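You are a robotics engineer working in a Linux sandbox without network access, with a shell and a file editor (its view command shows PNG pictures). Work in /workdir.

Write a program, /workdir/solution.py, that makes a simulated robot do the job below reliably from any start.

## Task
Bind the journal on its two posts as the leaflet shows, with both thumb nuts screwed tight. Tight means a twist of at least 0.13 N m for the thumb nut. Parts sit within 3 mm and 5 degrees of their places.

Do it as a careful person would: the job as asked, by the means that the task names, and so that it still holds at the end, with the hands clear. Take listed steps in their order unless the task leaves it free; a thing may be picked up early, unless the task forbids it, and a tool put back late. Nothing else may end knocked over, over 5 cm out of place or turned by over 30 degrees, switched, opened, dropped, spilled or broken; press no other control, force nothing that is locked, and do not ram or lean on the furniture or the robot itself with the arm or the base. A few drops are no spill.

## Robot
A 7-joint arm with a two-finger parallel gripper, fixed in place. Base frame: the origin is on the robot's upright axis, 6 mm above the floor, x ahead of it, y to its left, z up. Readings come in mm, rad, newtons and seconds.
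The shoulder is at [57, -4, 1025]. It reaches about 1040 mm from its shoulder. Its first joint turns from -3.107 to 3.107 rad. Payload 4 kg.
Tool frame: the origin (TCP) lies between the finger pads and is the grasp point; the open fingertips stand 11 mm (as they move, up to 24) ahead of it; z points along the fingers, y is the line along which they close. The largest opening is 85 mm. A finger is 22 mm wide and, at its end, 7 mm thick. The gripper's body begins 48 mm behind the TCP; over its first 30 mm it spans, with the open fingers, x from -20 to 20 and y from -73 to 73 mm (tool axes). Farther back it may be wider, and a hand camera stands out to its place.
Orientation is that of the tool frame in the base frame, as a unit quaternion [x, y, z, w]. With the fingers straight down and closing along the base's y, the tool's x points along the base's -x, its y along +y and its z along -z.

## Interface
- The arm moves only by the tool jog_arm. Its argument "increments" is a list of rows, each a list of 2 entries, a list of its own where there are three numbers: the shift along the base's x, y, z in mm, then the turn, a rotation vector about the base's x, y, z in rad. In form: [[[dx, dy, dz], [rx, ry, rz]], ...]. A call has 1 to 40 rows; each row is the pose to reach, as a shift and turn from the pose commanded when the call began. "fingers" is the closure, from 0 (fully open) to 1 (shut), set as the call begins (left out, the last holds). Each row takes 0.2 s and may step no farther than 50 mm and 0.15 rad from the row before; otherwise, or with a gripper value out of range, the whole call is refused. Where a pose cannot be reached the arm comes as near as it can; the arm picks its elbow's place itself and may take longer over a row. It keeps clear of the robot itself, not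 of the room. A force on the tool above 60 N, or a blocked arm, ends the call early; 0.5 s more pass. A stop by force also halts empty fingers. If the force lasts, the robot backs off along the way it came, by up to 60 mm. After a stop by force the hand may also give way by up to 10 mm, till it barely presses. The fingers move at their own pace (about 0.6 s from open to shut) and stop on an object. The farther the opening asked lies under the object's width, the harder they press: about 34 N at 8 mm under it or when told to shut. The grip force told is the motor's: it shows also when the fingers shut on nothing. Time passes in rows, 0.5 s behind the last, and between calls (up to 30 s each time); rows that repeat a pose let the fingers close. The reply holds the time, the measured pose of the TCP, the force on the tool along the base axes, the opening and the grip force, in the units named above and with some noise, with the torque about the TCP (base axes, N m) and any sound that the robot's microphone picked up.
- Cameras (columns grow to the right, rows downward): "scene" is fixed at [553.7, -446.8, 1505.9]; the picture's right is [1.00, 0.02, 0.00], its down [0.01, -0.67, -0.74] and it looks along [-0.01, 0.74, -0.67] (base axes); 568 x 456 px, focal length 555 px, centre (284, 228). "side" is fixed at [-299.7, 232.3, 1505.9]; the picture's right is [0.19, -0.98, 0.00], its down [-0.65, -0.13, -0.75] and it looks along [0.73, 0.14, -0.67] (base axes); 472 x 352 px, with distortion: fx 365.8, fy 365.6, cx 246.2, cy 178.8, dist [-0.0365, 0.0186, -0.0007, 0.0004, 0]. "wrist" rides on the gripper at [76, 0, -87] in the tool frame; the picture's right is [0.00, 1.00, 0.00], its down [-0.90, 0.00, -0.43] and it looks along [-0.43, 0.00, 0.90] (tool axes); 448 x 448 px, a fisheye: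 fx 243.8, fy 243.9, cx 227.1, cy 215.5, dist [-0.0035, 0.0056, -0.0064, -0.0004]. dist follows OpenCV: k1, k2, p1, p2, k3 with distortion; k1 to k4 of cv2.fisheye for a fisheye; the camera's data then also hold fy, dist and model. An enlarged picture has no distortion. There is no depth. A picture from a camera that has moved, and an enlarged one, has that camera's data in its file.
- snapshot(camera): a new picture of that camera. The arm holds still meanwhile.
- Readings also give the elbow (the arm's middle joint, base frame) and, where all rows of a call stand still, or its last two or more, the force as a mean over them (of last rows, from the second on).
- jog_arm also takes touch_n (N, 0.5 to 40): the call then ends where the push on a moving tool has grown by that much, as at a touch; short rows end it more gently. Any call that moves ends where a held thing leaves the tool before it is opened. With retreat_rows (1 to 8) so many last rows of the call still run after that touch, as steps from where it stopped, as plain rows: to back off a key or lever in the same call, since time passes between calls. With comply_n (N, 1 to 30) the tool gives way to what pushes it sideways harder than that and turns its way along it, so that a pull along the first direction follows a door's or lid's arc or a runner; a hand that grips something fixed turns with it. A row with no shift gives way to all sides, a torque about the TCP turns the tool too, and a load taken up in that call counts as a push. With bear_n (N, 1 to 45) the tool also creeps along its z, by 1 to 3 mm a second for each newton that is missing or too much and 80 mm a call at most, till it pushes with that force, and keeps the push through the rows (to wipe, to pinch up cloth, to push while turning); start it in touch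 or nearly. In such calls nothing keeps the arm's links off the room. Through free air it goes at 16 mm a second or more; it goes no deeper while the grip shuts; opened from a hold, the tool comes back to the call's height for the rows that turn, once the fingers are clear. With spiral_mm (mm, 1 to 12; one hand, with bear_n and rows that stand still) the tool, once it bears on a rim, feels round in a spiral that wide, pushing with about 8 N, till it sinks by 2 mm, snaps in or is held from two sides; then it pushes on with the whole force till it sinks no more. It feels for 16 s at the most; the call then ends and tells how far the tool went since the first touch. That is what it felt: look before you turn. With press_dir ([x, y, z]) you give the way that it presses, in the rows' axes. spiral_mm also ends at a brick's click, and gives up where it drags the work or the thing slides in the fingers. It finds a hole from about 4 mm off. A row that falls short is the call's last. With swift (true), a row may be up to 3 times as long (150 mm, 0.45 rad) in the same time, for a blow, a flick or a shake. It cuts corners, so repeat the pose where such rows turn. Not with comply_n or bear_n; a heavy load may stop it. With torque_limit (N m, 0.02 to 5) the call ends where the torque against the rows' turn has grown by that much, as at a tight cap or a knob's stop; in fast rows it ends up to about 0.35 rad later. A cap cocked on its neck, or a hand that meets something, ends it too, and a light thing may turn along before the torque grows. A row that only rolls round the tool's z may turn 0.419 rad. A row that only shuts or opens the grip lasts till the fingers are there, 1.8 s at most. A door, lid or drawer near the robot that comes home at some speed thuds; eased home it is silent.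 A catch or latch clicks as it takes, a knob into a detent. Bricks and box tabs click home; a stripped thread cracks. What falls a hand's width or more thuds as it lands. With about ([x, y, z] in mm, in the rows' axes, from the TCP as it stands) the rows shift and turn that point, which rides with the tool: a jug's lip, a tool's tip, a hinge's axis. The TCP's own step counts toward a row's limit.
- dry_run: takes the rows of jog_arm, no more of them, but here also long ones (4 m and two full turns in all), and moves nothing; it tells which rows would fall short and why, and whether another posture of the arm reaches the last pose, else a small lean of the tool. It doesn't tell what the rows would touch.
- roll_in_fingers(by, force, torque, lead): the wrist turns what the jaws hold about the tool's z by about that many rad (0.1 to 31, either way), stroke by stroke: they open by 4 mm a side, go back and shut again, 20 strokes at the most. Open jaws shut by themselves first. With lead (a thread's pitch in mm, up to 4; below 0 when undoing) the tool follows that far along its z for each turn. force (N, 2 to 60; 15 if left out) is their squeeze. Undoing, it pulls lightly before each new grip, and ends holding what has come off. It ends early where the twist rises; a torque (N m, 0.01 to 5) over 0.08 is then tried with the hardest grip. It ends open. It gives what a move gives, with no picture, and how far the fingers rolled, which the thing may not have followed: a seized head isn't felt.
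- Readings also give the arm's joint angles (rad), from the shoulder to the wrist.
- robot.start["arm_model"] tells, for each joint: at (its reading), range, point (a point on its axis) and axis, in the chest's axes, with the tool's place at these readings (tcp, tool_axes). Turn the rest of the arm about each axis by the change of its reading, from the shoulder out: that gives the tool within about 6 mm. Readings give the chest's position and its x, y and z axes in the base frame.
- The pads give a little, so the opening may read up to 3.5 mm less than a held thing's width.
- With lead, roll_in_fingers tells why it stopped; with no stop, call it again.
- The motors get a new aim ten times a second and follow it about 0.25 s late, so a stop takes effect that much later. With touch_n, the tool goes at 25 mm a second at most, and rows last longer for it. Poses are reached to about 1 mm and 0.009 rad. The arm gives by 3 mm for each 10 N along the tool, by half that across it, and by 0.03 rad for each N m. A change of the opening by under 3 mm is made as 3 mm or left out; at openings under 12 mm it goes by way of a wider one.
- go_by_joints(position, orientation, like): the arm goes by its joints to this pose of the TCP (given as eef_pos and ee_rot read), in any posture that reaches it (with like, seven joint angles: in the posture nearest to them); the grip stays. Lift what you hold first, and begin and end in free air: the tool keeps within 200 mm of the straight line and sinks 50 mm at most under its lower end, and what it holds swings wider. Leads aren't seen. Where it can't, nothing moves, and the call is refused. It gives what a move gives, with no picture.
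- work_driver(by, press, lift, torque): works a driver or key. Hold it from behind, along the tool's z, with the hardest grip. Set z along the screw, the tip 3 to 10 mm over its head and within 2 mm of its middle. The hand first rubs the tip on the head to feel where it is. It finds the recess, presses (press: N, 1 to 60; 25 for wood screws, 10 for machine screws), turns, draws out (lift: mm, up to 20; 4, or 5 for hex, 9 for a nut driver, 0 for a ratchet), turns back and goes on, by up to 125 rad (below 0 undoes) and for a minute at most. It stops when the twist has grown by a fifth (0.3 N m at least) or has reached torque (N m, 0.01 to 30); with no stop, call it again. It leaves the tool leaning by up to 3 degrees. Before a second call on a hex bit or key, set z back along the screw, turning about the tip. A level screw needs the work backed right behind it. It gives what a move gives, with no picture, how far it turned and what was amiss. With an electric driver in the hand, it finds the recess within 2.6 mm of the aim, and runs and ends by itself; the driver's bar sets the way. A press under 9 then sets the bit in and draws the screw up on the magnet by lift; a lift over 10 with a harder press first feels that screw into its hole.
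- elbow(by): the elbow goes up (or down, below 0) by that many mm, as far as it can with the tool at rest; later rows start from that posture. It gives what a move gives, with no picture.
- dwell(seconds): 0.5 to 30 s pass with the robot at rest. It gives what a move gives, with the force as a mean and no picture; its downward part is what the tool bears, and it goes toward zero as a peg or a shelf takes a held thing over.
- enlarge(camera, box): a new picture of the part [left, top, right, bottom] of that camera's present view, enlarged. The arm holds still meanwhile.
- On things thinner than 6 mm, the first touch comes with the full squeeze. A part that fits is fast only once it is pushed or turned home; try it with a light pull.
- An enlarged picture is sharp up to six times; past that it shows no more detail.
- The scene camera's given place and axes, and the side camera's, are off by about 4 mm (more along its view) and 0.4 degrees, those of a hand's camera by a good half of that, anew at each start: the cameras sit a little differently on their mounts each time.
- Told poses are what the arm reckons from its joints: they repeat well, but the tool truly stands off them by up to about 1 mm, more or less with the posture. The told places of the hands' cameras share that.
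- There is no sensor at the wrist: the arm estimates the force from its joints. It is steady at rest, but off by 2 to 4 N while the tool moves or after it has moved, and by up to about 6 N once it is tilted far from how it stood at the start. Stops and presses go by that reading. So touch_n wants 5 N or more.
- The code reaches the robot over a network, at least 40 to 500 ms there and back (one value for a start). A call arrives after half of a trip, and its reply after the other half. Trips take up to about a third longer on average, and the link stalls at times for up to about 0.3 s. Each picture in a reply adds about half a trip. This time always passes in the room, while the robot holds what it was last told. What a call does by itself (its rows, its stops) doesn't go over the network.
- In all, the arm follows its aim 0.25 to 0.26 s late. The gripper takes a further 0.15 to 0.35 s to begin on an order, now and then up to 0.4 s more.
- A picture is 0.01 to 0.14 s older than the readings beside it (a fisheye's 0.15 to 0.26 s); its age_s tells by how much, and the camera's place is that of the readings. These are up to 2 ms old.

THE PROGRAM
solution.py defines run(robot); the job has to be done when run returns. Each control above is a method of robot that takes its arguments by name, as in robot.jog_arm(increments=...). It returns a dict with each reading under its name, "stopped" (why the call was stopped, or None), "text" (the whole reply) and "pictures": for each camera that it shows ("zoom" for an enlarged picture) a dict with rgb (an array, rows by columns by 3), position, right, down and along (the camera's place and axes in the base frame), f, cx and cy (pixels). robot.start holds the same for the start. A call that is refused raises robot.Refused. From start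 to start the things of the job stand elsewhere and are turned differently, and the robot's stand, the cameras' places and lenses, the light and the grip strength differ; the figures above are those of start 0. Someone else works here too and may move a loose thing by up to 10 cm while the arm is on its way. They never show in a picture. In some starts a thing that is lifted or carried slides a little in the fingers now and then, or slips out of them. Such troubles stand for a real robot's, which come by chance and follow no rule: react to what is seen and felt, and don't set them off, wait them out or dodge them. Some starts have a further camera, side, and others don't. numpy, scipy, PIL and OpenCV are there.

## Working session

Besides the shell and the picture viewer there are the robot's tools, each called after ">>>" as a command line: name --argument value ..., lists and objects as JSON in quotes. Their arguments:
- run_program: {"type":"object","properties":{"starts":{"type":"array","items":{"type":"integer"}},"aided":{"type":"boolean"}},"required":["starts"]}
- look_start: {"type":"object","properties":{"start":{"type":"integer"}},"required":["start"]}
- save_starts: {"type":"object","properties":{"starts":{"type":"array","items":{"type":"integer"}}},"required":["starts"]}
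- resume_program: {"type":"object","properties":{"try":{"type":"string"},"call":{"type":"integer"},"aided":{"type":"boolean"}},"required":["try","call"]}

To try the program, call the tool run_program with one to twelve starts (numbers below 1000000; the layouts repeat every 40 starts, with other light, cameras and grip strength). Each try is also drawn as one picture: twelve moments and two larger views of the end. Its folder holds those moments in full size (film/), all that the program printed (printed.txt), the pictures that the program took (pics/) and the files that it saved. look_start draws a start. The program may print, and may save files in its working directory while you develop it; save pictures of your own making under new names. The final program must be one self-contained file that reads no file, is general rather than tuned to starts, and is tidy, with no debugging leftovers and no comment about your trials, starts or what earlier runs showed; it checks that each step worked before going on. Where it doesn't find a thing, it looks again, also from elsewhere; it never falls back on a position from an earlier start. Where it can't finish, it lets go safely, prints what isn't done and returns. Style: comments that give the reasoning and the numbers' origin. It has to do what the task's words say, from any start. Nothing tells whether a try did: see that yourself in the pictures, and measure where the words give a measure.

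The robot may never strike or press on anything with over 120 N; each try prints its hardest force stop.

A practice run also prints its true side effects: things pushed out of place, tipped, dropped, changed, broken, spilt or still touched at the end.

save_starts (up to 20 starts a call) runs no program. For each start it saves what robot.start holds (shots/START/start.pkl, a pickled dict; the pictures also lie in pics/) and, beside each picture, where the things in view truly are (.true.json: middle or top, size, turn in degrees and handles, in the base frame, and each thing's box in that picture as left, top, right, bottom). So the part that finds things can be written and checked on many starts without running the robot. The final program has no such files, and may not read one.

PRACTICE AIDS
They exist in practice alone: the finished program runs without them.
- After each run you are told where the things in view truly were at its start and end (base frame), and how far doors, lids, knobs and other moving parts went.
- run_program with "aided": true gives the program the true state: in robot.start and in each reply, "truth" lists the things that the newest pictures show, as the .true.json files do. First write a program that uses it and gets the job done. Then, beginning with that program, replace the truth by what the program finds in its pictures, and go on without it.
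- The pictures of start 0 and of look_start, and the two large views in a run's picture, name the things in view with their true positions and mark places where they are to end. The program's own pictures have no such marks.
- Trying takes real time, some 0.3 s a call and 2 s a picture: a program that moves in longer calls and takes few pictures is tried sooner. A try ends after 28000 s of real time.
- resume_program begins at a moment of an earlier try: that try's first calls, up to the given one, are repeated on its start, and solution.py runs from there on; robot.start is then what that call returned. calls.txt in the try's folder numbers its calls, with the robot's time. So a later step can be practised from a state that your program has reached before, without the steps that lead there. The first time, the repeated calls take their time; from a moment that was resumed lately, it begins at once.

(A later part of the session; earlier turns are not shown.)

>>> run_program --starts '[104,105,107,108,109,100,131,135]'

```text
start 104: the program ran to its end; ended at 1245 s after 744 calls; force stops 0; side effects: none; picture: runs/035_start104/film.png
truly, at the start (base frame, mm): teal journal page middle [706.0, 178.0, 760.0], turned 72.0 degrees; spacer bead middle [433.0, 237.0, 758.0], turned -28.0 degrees; spacer bead middle [428.0, 191.0, 758.0], turned -149.0 degrees; brown journal page middle [53.0, 475.0, 760.0], turned -55.0 degrees; spacer bead middle [492.0, 163.0, 758.0], turned -142.0 degrees; spacer bead middle [585.0, 234.0, 758.0], turned 111.0 degrees; yellow journal page middle [284.0, 499.0, 760.0], turned -38.0 degrees; spacer bead middle [271.0, 247.0, 758.0], turned -120.0 degrees; spacer bead middle [341.0, 171.0, 758.0],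 turned -178.0 degrees; pink journal page middle [564.0, 59.0, 760.0], turned 67.0 degrees; spacer bead middle [487.0, 269.0, 758.0], turned 167.0 degrees; spacer bead middle [480.0, 202.0, 758.0], turned -24.0 degrees; blue journal page middle [184.0, 582.0, 760.0], turned -39.0 degrees; spacer bead middle [519.0, 242.0, 758.0], turned -117.0 degrees; spacer bead middle [513.0, 345.0, 758.0], turned 140.0 degrees; front cover middle [156.0, 380.0, 759.0], turned -37.0 degrees
truly, at the end (base frame, mm): teal journal page middle [364.0, 332.0, 763.0], turned -39.0 degrees; spacer bead middle [309.0, 322.0, 764.0], turned -9.0 degrees; spacer bead middle [309.0, 322.0, 790.0], turned -122.0 degrees; brown journal page middle [364.0, 332.0, 775.0], turned -40.0 degrees; spacer bead middle [309.0, 322.0, 816.0], turned -109.0 degrees; spacer bead middle [363.0, 387.0, 816.0], turned 139.0 degrees; yellow journal page middle [363.0, 333.0, 788.0], turned -40.0 degrees; spacer bead middle [363.0, 387.0, 764.0], turned -124.0 degrees; spacer bead middle [363.0, 387.0, 790.0], turned -167.0 degrees; pink journal page middle [363.0, 333.0, 801.0], turned -40.0 degrees; spacer bead middle [310.0, 323.0, 777.0], turned 178.0 degrees; spacer bead middle [310.0, 323.0, 803.0], turned -122.0 degrees; blue journal page middle [363.0, 333.0, 814.0], turned -40.0 degrees; spacer bead middle [363.0, 387.0, 803.0], turned -88.0 degrees; spacer bead middle [363.0, 387.0, 777.0], turned 158.0 degrees; front cover middle [156.0, 380.0, 759.0], turned -37.0 degrees
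Part 1: dev drop.
Part 5: the spacer bead isn't in the fingers as planned.
Part 7: dev drop.
Part 10: dev drop.
Part 11: dev drop.
Part 13: dev drop.
Stopped, as no front cover was found that can be gripped. Not done: front cover, thumb nut, thumb nut.

start 105: the program ran to its end; ended at 2531 s after 1382 calls; force stops 0; side effects: none; picture: runs/035_start105/film.png
truly, at the start (base frame, mm): teal journal page middle [849.0, 225.0, 759.0], turned -161.0 degrees; spacer bead middle [368.0, 300.0, 761.0], turned 83.0 degrees; spacer bead middle [624.0, 224.0, 761.0], turned -160.0 degrees; brown journal page middle [133.0, 533.0, 762.0], turned -127.0 degrees; spacer bead middle [750.0, 370.0, 761.0], turned 126.0 degrees; spacer bead middle [478.0, 238.0, 761.0], turned -8.0 degrees; yellow journal page middle [410.0, 583.0, 762.0], turned -41.0 degrees; spacer bead middle [537.0, 164.0, 761.0], turned -137.0 degrees; spacer bead middle [572.0, 230.0, 761.0], turned -179.0 degrees; pink journal page middle [672.0, 106.0, 762.0], turned 167.0 degrees; spacer bead middle [573.0, 356.0, 761.0], turned 168.0 degrees; spacer bead middle [452.0, 281.0, 761.0], turned -118.0 degrees; blue journal page middle [315.0, 671.0, 762.0], turned -42.0 degrees; spacer bead middle [653.0, 263.0, 761.0], turned 34.0 degrees; spacer bead middle [631.0, 417.0, 761.0], turned 137.0 degrees; front cover middle [317.0, 426.0, 762.0], turned -29.0 degrees
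truly, at the end (base frame, mm): teal journal page middle [483.0, 412.0, 765.0], turned -42.0 degrees; spacer bead middle [485.0, 467.0, 779.0], turned 82.0 degrees; spacer bead middle [485.0, 467.0, 805.0], turned 109.0 degrees; brown journal page middle [483.0, 412.0, 778.0], turned -42.0 degrees; spacer bead middle [485.0, 467.0, 818.0], turned 33.0 degrees; spacer bead middle [429.0, 405.0, 792.0], turned 10.0 degrees; yellow journal page middle [483.0, 412.0, 791.0], turned -43.0 degrees; spacer bead middle [485.0, 467.0, 792.0], turned -151.0 degrees; pink journal page middle [483.0, 412.0, 804.0], turned -42.0 degrees; spacer bead middle [429.0, 404.0, 767.0], turned -172.0 degrees; spacer bead middle [485.0, 467.0, 767.0], turned -101.0 degrees; blue journal page middle [483.0, 412.0, 817.0], turned -43.0 degrees; spacer bead middle [429.0, 405.0, 805.0], turned 65.0 degrees; spacer bead middle [428.0, 405.0, 779.0], turned 154.0 degrees; front cover middle [483.0, 412.0, 829.0], turned -43.0 degrees; thumb nut middle [429.0, 405.0, 831.0], turned 25.0 degrees
Part 1: dev drop.
Part 4: dev drop.
Part 7: dev drop.
Part 10: dev drop.
Part 12: dev drop.
Part 13: dev drop.
Part 14: dev drop.
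Part 15: dev drop.
Part 16: dev drop.
Part 18: dev drop.
The journal is bound and both nuts are tight.
recheck 0.035 2 the twist at the wrist rose to the torque asked for
recheck 0.017 2 the twist at the wrist rose to the torque asked for

start 107: the program ran to its end; ended at 2380 s after 1440 calls; force stops 0; side effects: none; picture: runs/035_start107/film.png
truly, at the start (base frame, mm): teal journal page middle [580.0, -368.0, 761.0], turned 50.0 degrees; spacer bead middle [341.0, -256.0, 760.0], turned 59.0 degrees; spacer bead middle [341.0, 5.0, 760.0], turned 77.0 degrees; brown journal page middle [386.0, 337.0, 761.0], turned -69.0 degrees; spacer bead middle [325.0, -191.0, 760.0], turned 89.0 degrees; spacer bead middle [364.0, -72.0, 760.0], turned 137.0 degrees; yellow journal page middle [557.0, 136.0, 761.0], turned -90.0 degrees; spacer bead middle [313.0, -111.0, 760.0], turned -139.0 degrees; spacer bead middle [309.0, -230.0, 760.0], turned 85.0 degrees; pink journal page middle [382.0, -383.0, 761.0], turned -89.0 degrees; spacer bead middle [506.0, -138.0, 760.0], turned 88.0 degrees; spacer bead middle [353.0, 61.0, 760.0], turned -44.0 degrees; blue journal page middle [561.0, 266.0, 761.0], turned -91.0 degrees; spacer bead middle [481.0, -231.0, 760.0], turned -4.0 degrees; spacer bead middle [491.0, -179.0, 760.0], turned -33.0 degrees; front cover middle [348.0, 140.0, 761.0], turned 85.0 degrees
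truly, at the end (base frame, mm): teal journal page middle [473.0, -32.0, 764.0], turned -93.0 degrees; spacer bead middle [518.0, 1.0, 817.0], turned 115.0 degrees; spacer bead middle [517.0, 1.0, 766.0], turned 83.0 degrees; brown journal page middle [473.0, -32.0, 777.0], turned -93.0 degrees; spacer bead middle [518.0, 1.0, 804.0], turned 119.0 degrees; spacer bead middle [433.0, 6.0, 779.0], turned 161.0 degrees; yellow journal page middle [473.0, -32.0, 790.0], turned -93.0 degrees; spacer bead middle [518.0, 1.0, 791.0], turned -114.0 degrees; spacer bead middle [434.0, 6.0, 817.0], turned 127.0 degrees; pink journal page middle [473.0, -32.0, 803.0], turned -93.0 degrees; spacer bead middle [434.0, 6.0, 766.0], turned 117.0 degrees; spacer bead middle [434.0, 6.0, 791.0], turned -137.0 degrees; blue journal page middle [474.0, -32.0, 816.0], turned -93.0 degrees; spacer bead middle [434.0, 6.0, 804.0], turned 27.0 degrees; spacer bead middle [518.0, 1.0, 779.0], turned -5.0 degrees; front cover middle [473.0, -32.0, 828.0], turned -93.0 degrees
Part 1: a move ended early (stopped in row 6: the held thing left the tool; the commanded pose is now the measured one).
Part 3: dev drop.
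Part 4: dev drop.
Part 7: dev drop.
Part 8: dev drop.
Part 9: dev drop.
Part 10: dev drop.
Part 13: dev drop.
Part 13: a move ended early (stopped in row 9: the held thing left the tool; the commanded pose is now the measured one).
Part 13: a move ended early (stopped in row 3: the held thing left the tool; the commanded pose is now the measured one).
Part 15: dev drop.
Part 16: dev drop.
Part 17: dev drop.
The journal is bound and both nuts are tight.
recheck 0.384 2 the twist at the wrist rose to the torque asked for
recheck 0.209 2 the twist at the wrist rose to the torque asked for

start 108: the program ran to its end; ended at 2491 s after 1500 calls; force stops 0; side effects: none; picture: runs/035_start108/film.png
truly, at the start (base frame, mm): teal journal page middle [687.0, 169.0, 773.0], turned 124.0 degrees; spacer bead middle [405.0, 168.0, 771.0], turned -103.0 degrees; spacer bead middle [515.0, 176.0, 771.0], turned 171.0 degrees; brown journal page middle [34.0, 507.0, 773.0], turned 26.0 degrees; spacer bead middle [431.0, 104.0, 771.0], turned 84.0 degrees; spacer bead middle [356.0, 149.0, 771.0], turned 89.0 degrees; yellow journal page middle [273.0, 504.0, 773.0], turned -38.0 degrees; spacer bead middle [407.0, 231.0, 771.0], turned 97.0 degrees; spacer bead middle [377.0, 103.0, 757.0], turned 144.0 degrees; pink journal page middle [581.0, 27.0, 773.0], turned 149.0 degrees; spacer bead middle [454.0, 258.0, 771.0], turned -163.0 degrees; spacer bead middle [497.0, 265.0, 771.0], turned 140.0 degrees; blue journal page middle [173.0, 587.0, 773.0], turned -39.0 degrees; spacer bead middle [540.0, 249.0, 771.0], turned 103.0 degrees; spacer bead middle [503.0, 350.0, 771.0], turned 140.0 degrees; front cover middle [169.0, 320.0, 772.0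], turned -134.0 degrees
truly, at the end (base frame, mm): teal journal page middle [355.0, 336.0, 776.0], turned -40.0 degrees; spacer bead middle [300.0, 327.0, 803.0], turned -74.0 degrees; spacer bead middle [355.0, 391.0, 816.0], turned -157.0 degrees; brown journal page middle [354.0, 336.0, 789.0], turned -39.0 degrees; spacer bead middle [300.0, 327.0, 829.0], turned 130.0 degrees; spacer bead middle [354.0, 391.0, 803.0], turned 115.0 degrees; yellow journal page middle [354.0, 336.0, 802.0], turned -40.0 degrees; spacer bead middle [301.0, 326.0, 777.0], turned 113.0 degrees; pink journal page middle [354.0, 336.0, 815.0], turned -40.0 degrees; spacer bead middle [355.0, 391.0, 777.0], turned -145.0 degrees; spacer bead middle [355.0, 391.0, 790.0], turned 159.0 degrees; blue journal page middle [355.0, 336.0, 827.0], turned -40.0 degrees; spacer bead middle [300.0, 327.0, 816.0], turned -9.0 degrees; spacer bead middle [301.0, 327.0, 790.0], turned 155.0 degrees; front cover middle [354.0, 335.0, 840.0], turned -41.0 degrees; thumb nut middle [358.0, 387.0, 848.0], turned 42.0 degrees
Part 4: dev drop.
Part 10: dev drop.
Part 11: dev drop.
Part 13: dev drop.
Part 15: dev drop.
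Part 17: dev drop.
Part 18: dev drop.
Stopped, as no thumb nut was found that can be gripped. Not done: thumb nut.

start 109: the program ran to its end; ended at 3609 s after 2165 calls; force stops 0; side effects: none; picture: runs/035_start109/film.png
truly, at the start (base frame, mm): teal journal page middle [771.0, 253.0, 766.0], turned 86.0 degrees; spacer bead middle [495.0, 188.0, 765.0], turned -26.0 degrees; spacer bead middle [456.0, 210.0, 765.0], turned -16.0 degrees; brown journal page middle [104.0, 595.0, 765.0], turned -152.0 degrees; spacer bead middle [566.0, 205.0, 765.0], turned -123.0 degrees; spacer bead middle [414.0, 272.0, 765.0], turned 26.0 degrees; yellow journal page middle [367.0, 576.0, 766.0], turned -37.0 degrees; spacer bead middle [529.0, 230.0, 765.0], turned -129.0 degrees; spacer bead middle [770.0, 388.0, 747.0], turned -135.0 degrees; pink journal page middle [702.0, 106.0, 765.0], turned 35.0 degrees; spacer bead middle [554.0, 370.0, 765.0], turned 141.0 degrees; spacer bead middle [523.0, 126.0, 747.0], turned 19.0 degrees; blue journal page middle [267.0, 658.0, 766.0], turned -38.0 degrees; spacer bead middle [322.0, 292.0, 747.0], turned -1.0 degrees; spacer bead middle [585.0, 338.0, 765.0], turned -174.0 degrees; front cover middle [231.0, 443.0, 766.0], turned 159.0 degrees
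truly, at the end (base frame, mm): teal journal page middle [450.0, 411.0, 769.0], turned -39.0 degrees; spacer bead middle [396.0, 402.0, 809.0], turned 1.0 degrees; spacer bead middle [449.0, 466.0, 796.0], turned -2.0 degrees; brown journal page middle [449.0, 412.0, 782.0], turned -39.0 degrees; spacer bead middle [449.0, 466.0, 809.0], turned -67.0 degrees; spacer bead middle [449.0, 467.0, 770.0], turned 39.0 degrees; yellow journal page middle [449.0, 412.0, 795.0], turned -39.0 degrees; spacer bead middle [396.0, 401.0, 796.0], turned -120.0 degrees; spacer bead middle [449.0, 466.0, 822.0], turned -143.0 degrees; pink journal page middle [450.0, 412.0, 807.0], turned -39.0 degrees; spacer bead middle [396.0, 401.0, 770.0], turned 176.0 degrees; spacer bead middle [396.0, 401.0, 822.0], turned 47.0 degrees; blue journal page middle [449.0, 412.0, 820.0], turned -39.0 degrees; spacer bead middle [449.0, 466.0, 783.0], turned 48.0 degrees; spacer bead middle [395.0, 401.0, 783.0], turned -162.0 degrees; front cover middle [450.0, 411.0, 833.0], turned -39.0 degrees
Part 1: dev drop.
Part 2: dev drop.
Part 4: dev drop.
Part 7: dev drop.
Part 8: dev drop.
Part 12: dev drop.
Part 13: dev drop.
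Part 16: dev drop.
Part 17: dev drop.
Part 17: the posts' tips aren't to be seen.
Part 17: the posts' tips aren't to be seen.
Part 17: the posts' tips aren't to be seen.
Part 17: the posts' tips aren't to be seen.
Part 17: the posts' tips aren't to be seen.
Part 17: the posts' tips aren't to be seen.
Stopped, as dev: time. Not done: thumb nut, thumb nut.

start 100: the program ran to its end; ended at 1258 s after 732 calls; force stops 0; side effects: none; picture: runs/035_start100/film.png
truly, at the start (base frame, mm): teal journal page middle [747.0, 227.0, 755.0], turned -82.0 degrees; spacer bead middle [555.0, 224.0, 753.0], turned -18.0 degrees; spacer bead middle [496.0, 255.0, 753.0], turned 53.0 degrees; brown journal page middle [85.0, 567.0, 752.0], turned -141.0 degrees; spacer bead middle [468.0, 136.0, 753.0], turned 63.0 degrees; spacer bead middle [356.0, 269.0, 753.0], turned 145.0 degrees; yellow journal page middle [357.0, 538.0, 755.0], turned -39.0 degrees; spacer bead middle [482.0, 89.0, 735.0], turned -121.0 degrees; spacer bead middle [387.0, 232.0, 753.0], turned -139.0 degrees; pink journal page middle [612.0, 114.0, 755.0], turned -44.0 degrees; spacer bead middle [538.0, 326.0, 753.0], turned 139.0 degrees; spacer bead middle [312.0, 322.0, 753.0], turned 107.0 degrees; blue journal page middle [259.0, 623.0, 755.0], turned -40.0 degrees; spacer bead middle [620.0, 245.0, 753.0], turned -146.0 degrees; front cover middle [222.0, 447.0, 754.0], turned -44.0 degrees; thumb nut middle [622.0, 347.0, 753.0], turned 139.0 degrees
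truly, at the end (base frame, mm): teal journal page middle [435.0, 369.0, 758.0], turned -41.0 degrees; spacer bead middle [380.0, 361.0, 798.0], turned 14.0 degrees; spacer bead middle [380.0, 361.0, 772.0], turned 71.0 degrees; brown journal page middle [435.0, 369.0, 771.0], turned -41.0 degrees; spacer bead middle [380.0, 361.0, 811.0], turned 87.0 degrees; spacer bead middle [435.0, 424.0, 759.0], turned 147.0 degrees; yellow journal page middle [435.0, 369.0, 784.0], turned -41.0 degrees; spacer bead middle [435.0, 424.0, 811.0], turned -88.0 degrees; spacer bead middle [380.0, 361.0, 785.0], turned -123.0 degrees; pink journal page middle [435.0, 369.0, 797.0], turned -41.0 degrees; spacer bead middle [380.0, 361.0, 759.0], turned 158.0 degrees; spacer bead middle [435.0, 423.0, 772.0], turned 138.0 degrees; blue journal page middle [435.0, 369.0, 810.0], turned -41.0 degrees; spacer bead middle [435.0, 424.0, 798.0], turned -106.0 degrees; spacer bead middle [435.0, 424.0, 785.0], turned -35.0 degrees; front cover middle [434.0, 369.0, 822.0], turned -41.0 degrees
Part 1: dev drop.
Part 4: dev drop.
Part 6: dev drop.
Part 12: dev drop.
Part 16: dev drop.
Part 17: dev drop.
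The journal is bound and both nuts are tight.
recheck 0.035 2 the twist at the wrist rose to the torque asked for
recheck 0.035 2 the twist at the wrist rose to the torque asked for

start 131: the program ran to its end; ended at 2180 s after 1375 calls; force stops 0; side effects: none; picture: runs/035_start131/film.png
truly, at the start (base frame, mm): teal journal page middle [789.0, 88.0, 756.0], turned -21.0 degrees; spacer bead middle [450.0, 47.0, 740.0], turned 140.0 degrees; spacer bead middle [644.0, 119.0, 755.0], turned 140.0 degrees; brown journal page middle [136.0, 478.0, 756.0], turned 109.0 degrees; spacer bead middle [540.0, 164.0, 755.0], turned -126.0 degrees; spacer bead middle [321.0, 220.0, 755.0], turned 40.0 degrees; yellow journal page middle [405.0, 470.0, 756.0], turned -46.0 degrees; spacer bead middle [754.0, 232.0, 737.0], turned -96.0 degrees; spacer bead middle [524.0, 115.0, 755.0], turned 152.0 degrees; pink journal page middle [643.0, -17.0, 756.0], turned 120.0 degrees; spacer bead middle [557.0, 237.0, 755.0], turned 132.0 degrees; spacer bead middle [718.0, 201.0, 755.0], turned 80.0 degrees; blue journal page middle [318.0, 567.0, 756.0], turned -47.0 degrees; spacer bead middle [486.0, 9.0, 740.0], turned 129.0 degrees; spacer bead middle [609.0, 283.0, 755.0], turned 132.0 degrees; front cover middle [273.0, 322.0, 756.0], turned -114.0 degrees
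truly, at the end (base frame, mm): teal journal page middle [461.0, 292.0, 759.0], turned -50.0 degrees; spacer bead middle [406.0, 293.0, 812.0], turned -149.0 degrees; spacer bead middle [470.0, 347.0, 787.0], turned -138.0 degrees; brown journal page middle [461.0, 292.0, 772.0], turned -50.0 degrees; spacer bead middle [406.0, 292.0, 774.0], turned -114.0 degrees; spacer bead middle [470.0, 346.0, 774.0], turned 27.0 degrees; yellow journal page middle [461.0, 292.0, 785.0], turned -50.0 degrees; spacer bead middle [406.0, 293.0, 787.0], turned -180.0 degrees; pink journal page middle [461.0, 292.0, 798.0], turned -50.0 degrees; spacer bead middle [406.0, 292.0, 761.0], turned 139.0 degrees; spacer bead middle [406.0, 293.0, 800.0], turned 106.0 degrees; blue journal page middle [460.0, 292.0, 811.0], turned -50.0 degrees; spacer bead middle [470.0, 346.0, 812.0], turned 106.0 degrees; front cover middle [460.0, 292.0, 823.0], turned -50.0 degrees; thumb nut middle [470.0, 346.0, 825.0], turned 161.0 degrees; thumb nut middle [406.0, 292.0, 825.0], turned -41.0 degrees
Part 1: dev drop.
Part 4: dev drop.
Part 6: dev drop.
Part 7: dev drop.
Part 9: dev drop.
Part 10: dev drop.
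Part 13: dev drop.
Part 14: dev drop.
Part 16: dev drop.
Part 17: dev drop.
The journal is bound and both nuts are tight.
recheck 0.035 2 the twist at the wrist rose to the torque asked for
recheck 0.384 2 the twist at the wrist rose to the torque asked for

start 135: the program ran to its end; ended at 3612 s after 2160 calls; force stops 0; side effects: none; picture: runs/035_start135/film.png
truly, at the start (base frame, mm): teal journal page middle [742.0, 206.0, 760.0], turned -81.0 degrees; spacer bead middle [274.0, 316.0, 758.0], turned 6.0 degrees; spacer bead middle [393.0, 246.0, 758.0], turned -76.0 degrees; brown journal page middle [74.0, 501.0, 760.0], turned -39.0 degrees; spacer bead middle [348.0, 236.0, 758.0], turned 16.0 degrees; spacer bead middle [593.0, 260.0, 758.0], turned -76.0 degrees; yellow journal page middle [338.0, 524.0, 760.0], turned -39.0 degrees; spacer bead middle [680.0, 294.0, 758.0], turned -162.0 degrees; spacer bead middle [448.0, 97.0, 740.0], turned 141.0 degrees; pink journal page middle [623.0, 57.0, 760.0], turned -14.0 degrees; spacer bead middle [518.0, 312.0, 758.0], turned 139.0 degrees; spacer bead middle [343.0, 191.0, 740.0], turned -121.0 degrees; blue journal page middle [240.0, 610.0, 760.0], turned -40.0 degrees; spacer bead middle [547.0, 181.0, 758.0], turned -165.0 degrees; spacer bead middle [564.0, 365.0, 758.0], turned 139.0 degrees; front cover middle [206.0, 399.0, 759.0], turned -28.0 degrees
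truly, at the end (base frame, mm): teal journal page middle [414.0, 356.0, 763.0], turned -41.0 degrees; spacer bead middle [360.0, 347.0, 779.0], turned -14.0 degrees; spacer bead middle [360.0, 348.0, 764.0], turned -56.0 degrees; brown journal page middle [414.0, 355.0, 779.0], turned -41.0 degrees; spacer bead middle [415.0, 410.0, 764.0], turned 37.0 degrees; spacer bead middle [593.0, 260.0, 758.0], turned -76.0 degrees; yellow journal page middle [338.0, 524.0, 760.0], turned -39.0 degrees; spacer bead middle [680.0, 294.0, 758.0], turned -162.0 degrees; spacer bead middle [448.0, 97.0, 740.0], turned 141.0 degrees; pink journal page middle [623.0, 57.0, 760.0], turned -14.0 degrees; spacer bead middle [416.0, 383.0, 768.0], turned -158.0 degrees; spacer bead middle [415.0, 411.0, 799.0], turned -112.0 degrees; blue journal page middle [240.0, 610.0, 760.0], turned -40.0 degrees; spacer bead middle [547.0, 181.0, 758.0], turned -165.0 degrees; spacer bead middle [415.0, 411.0, 789.0], turned 152.0 degrees; front cover middle [206.0, 400.0, 759.0], turned -28.0 degrees
Part 1: dev drop.
Part 2: dev drop.
Part 4: dev drop.
Part 4: the brown page isn't in its place.
Part 4: the brown page isn't in its place.
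Part 4: the brown page isn't in its place.
Part 6: the spacer bead isn't in its place.
Part 6: the spacer bead isn't in the fingers as planned.
Part 6: the spacer bead isn't in its place.
Stopped, as dev: time. Not done: spacer bead, yellow page, spacer bead, spacer bead, pink page, spacer bead, spacer bead, blue page, spacer bead, spacer bead, front cover, thumb nut, thumb nut.
```

```bash
cd /workdir; ls; ls runs | tail -20; wc -l src/*; cat build.sh
```

```text
__pycache__
build.sh
dev
mont.py
pics
runs
shots
solution.py
src
start0
033_start127
033_start133
033_start138
033_start24
033_start25
033_start26
033_start27
033_start28
033_start29
034_start64
034_start66
034_start69
035_start100
035_start104
035_start105
035_start107
035_start108
035_start109
035_start131
035_start135
  134 src/a_head.py
   98 src/b_parts.py
  202 src/c_vision.py
  308 src/d_find.py
  159 src/e_arm.py
  156 src/f_plan.py
  795 src/g_job.py
 1852 total
#!/bin/sh
# build.sh [extra dev files]: concatenate the sources into solution.py
cd /workdir && cat src/[a-z]_*.py "$@" > solution.py && python3 -m py_compile solution.py && wc -l solution.py
```

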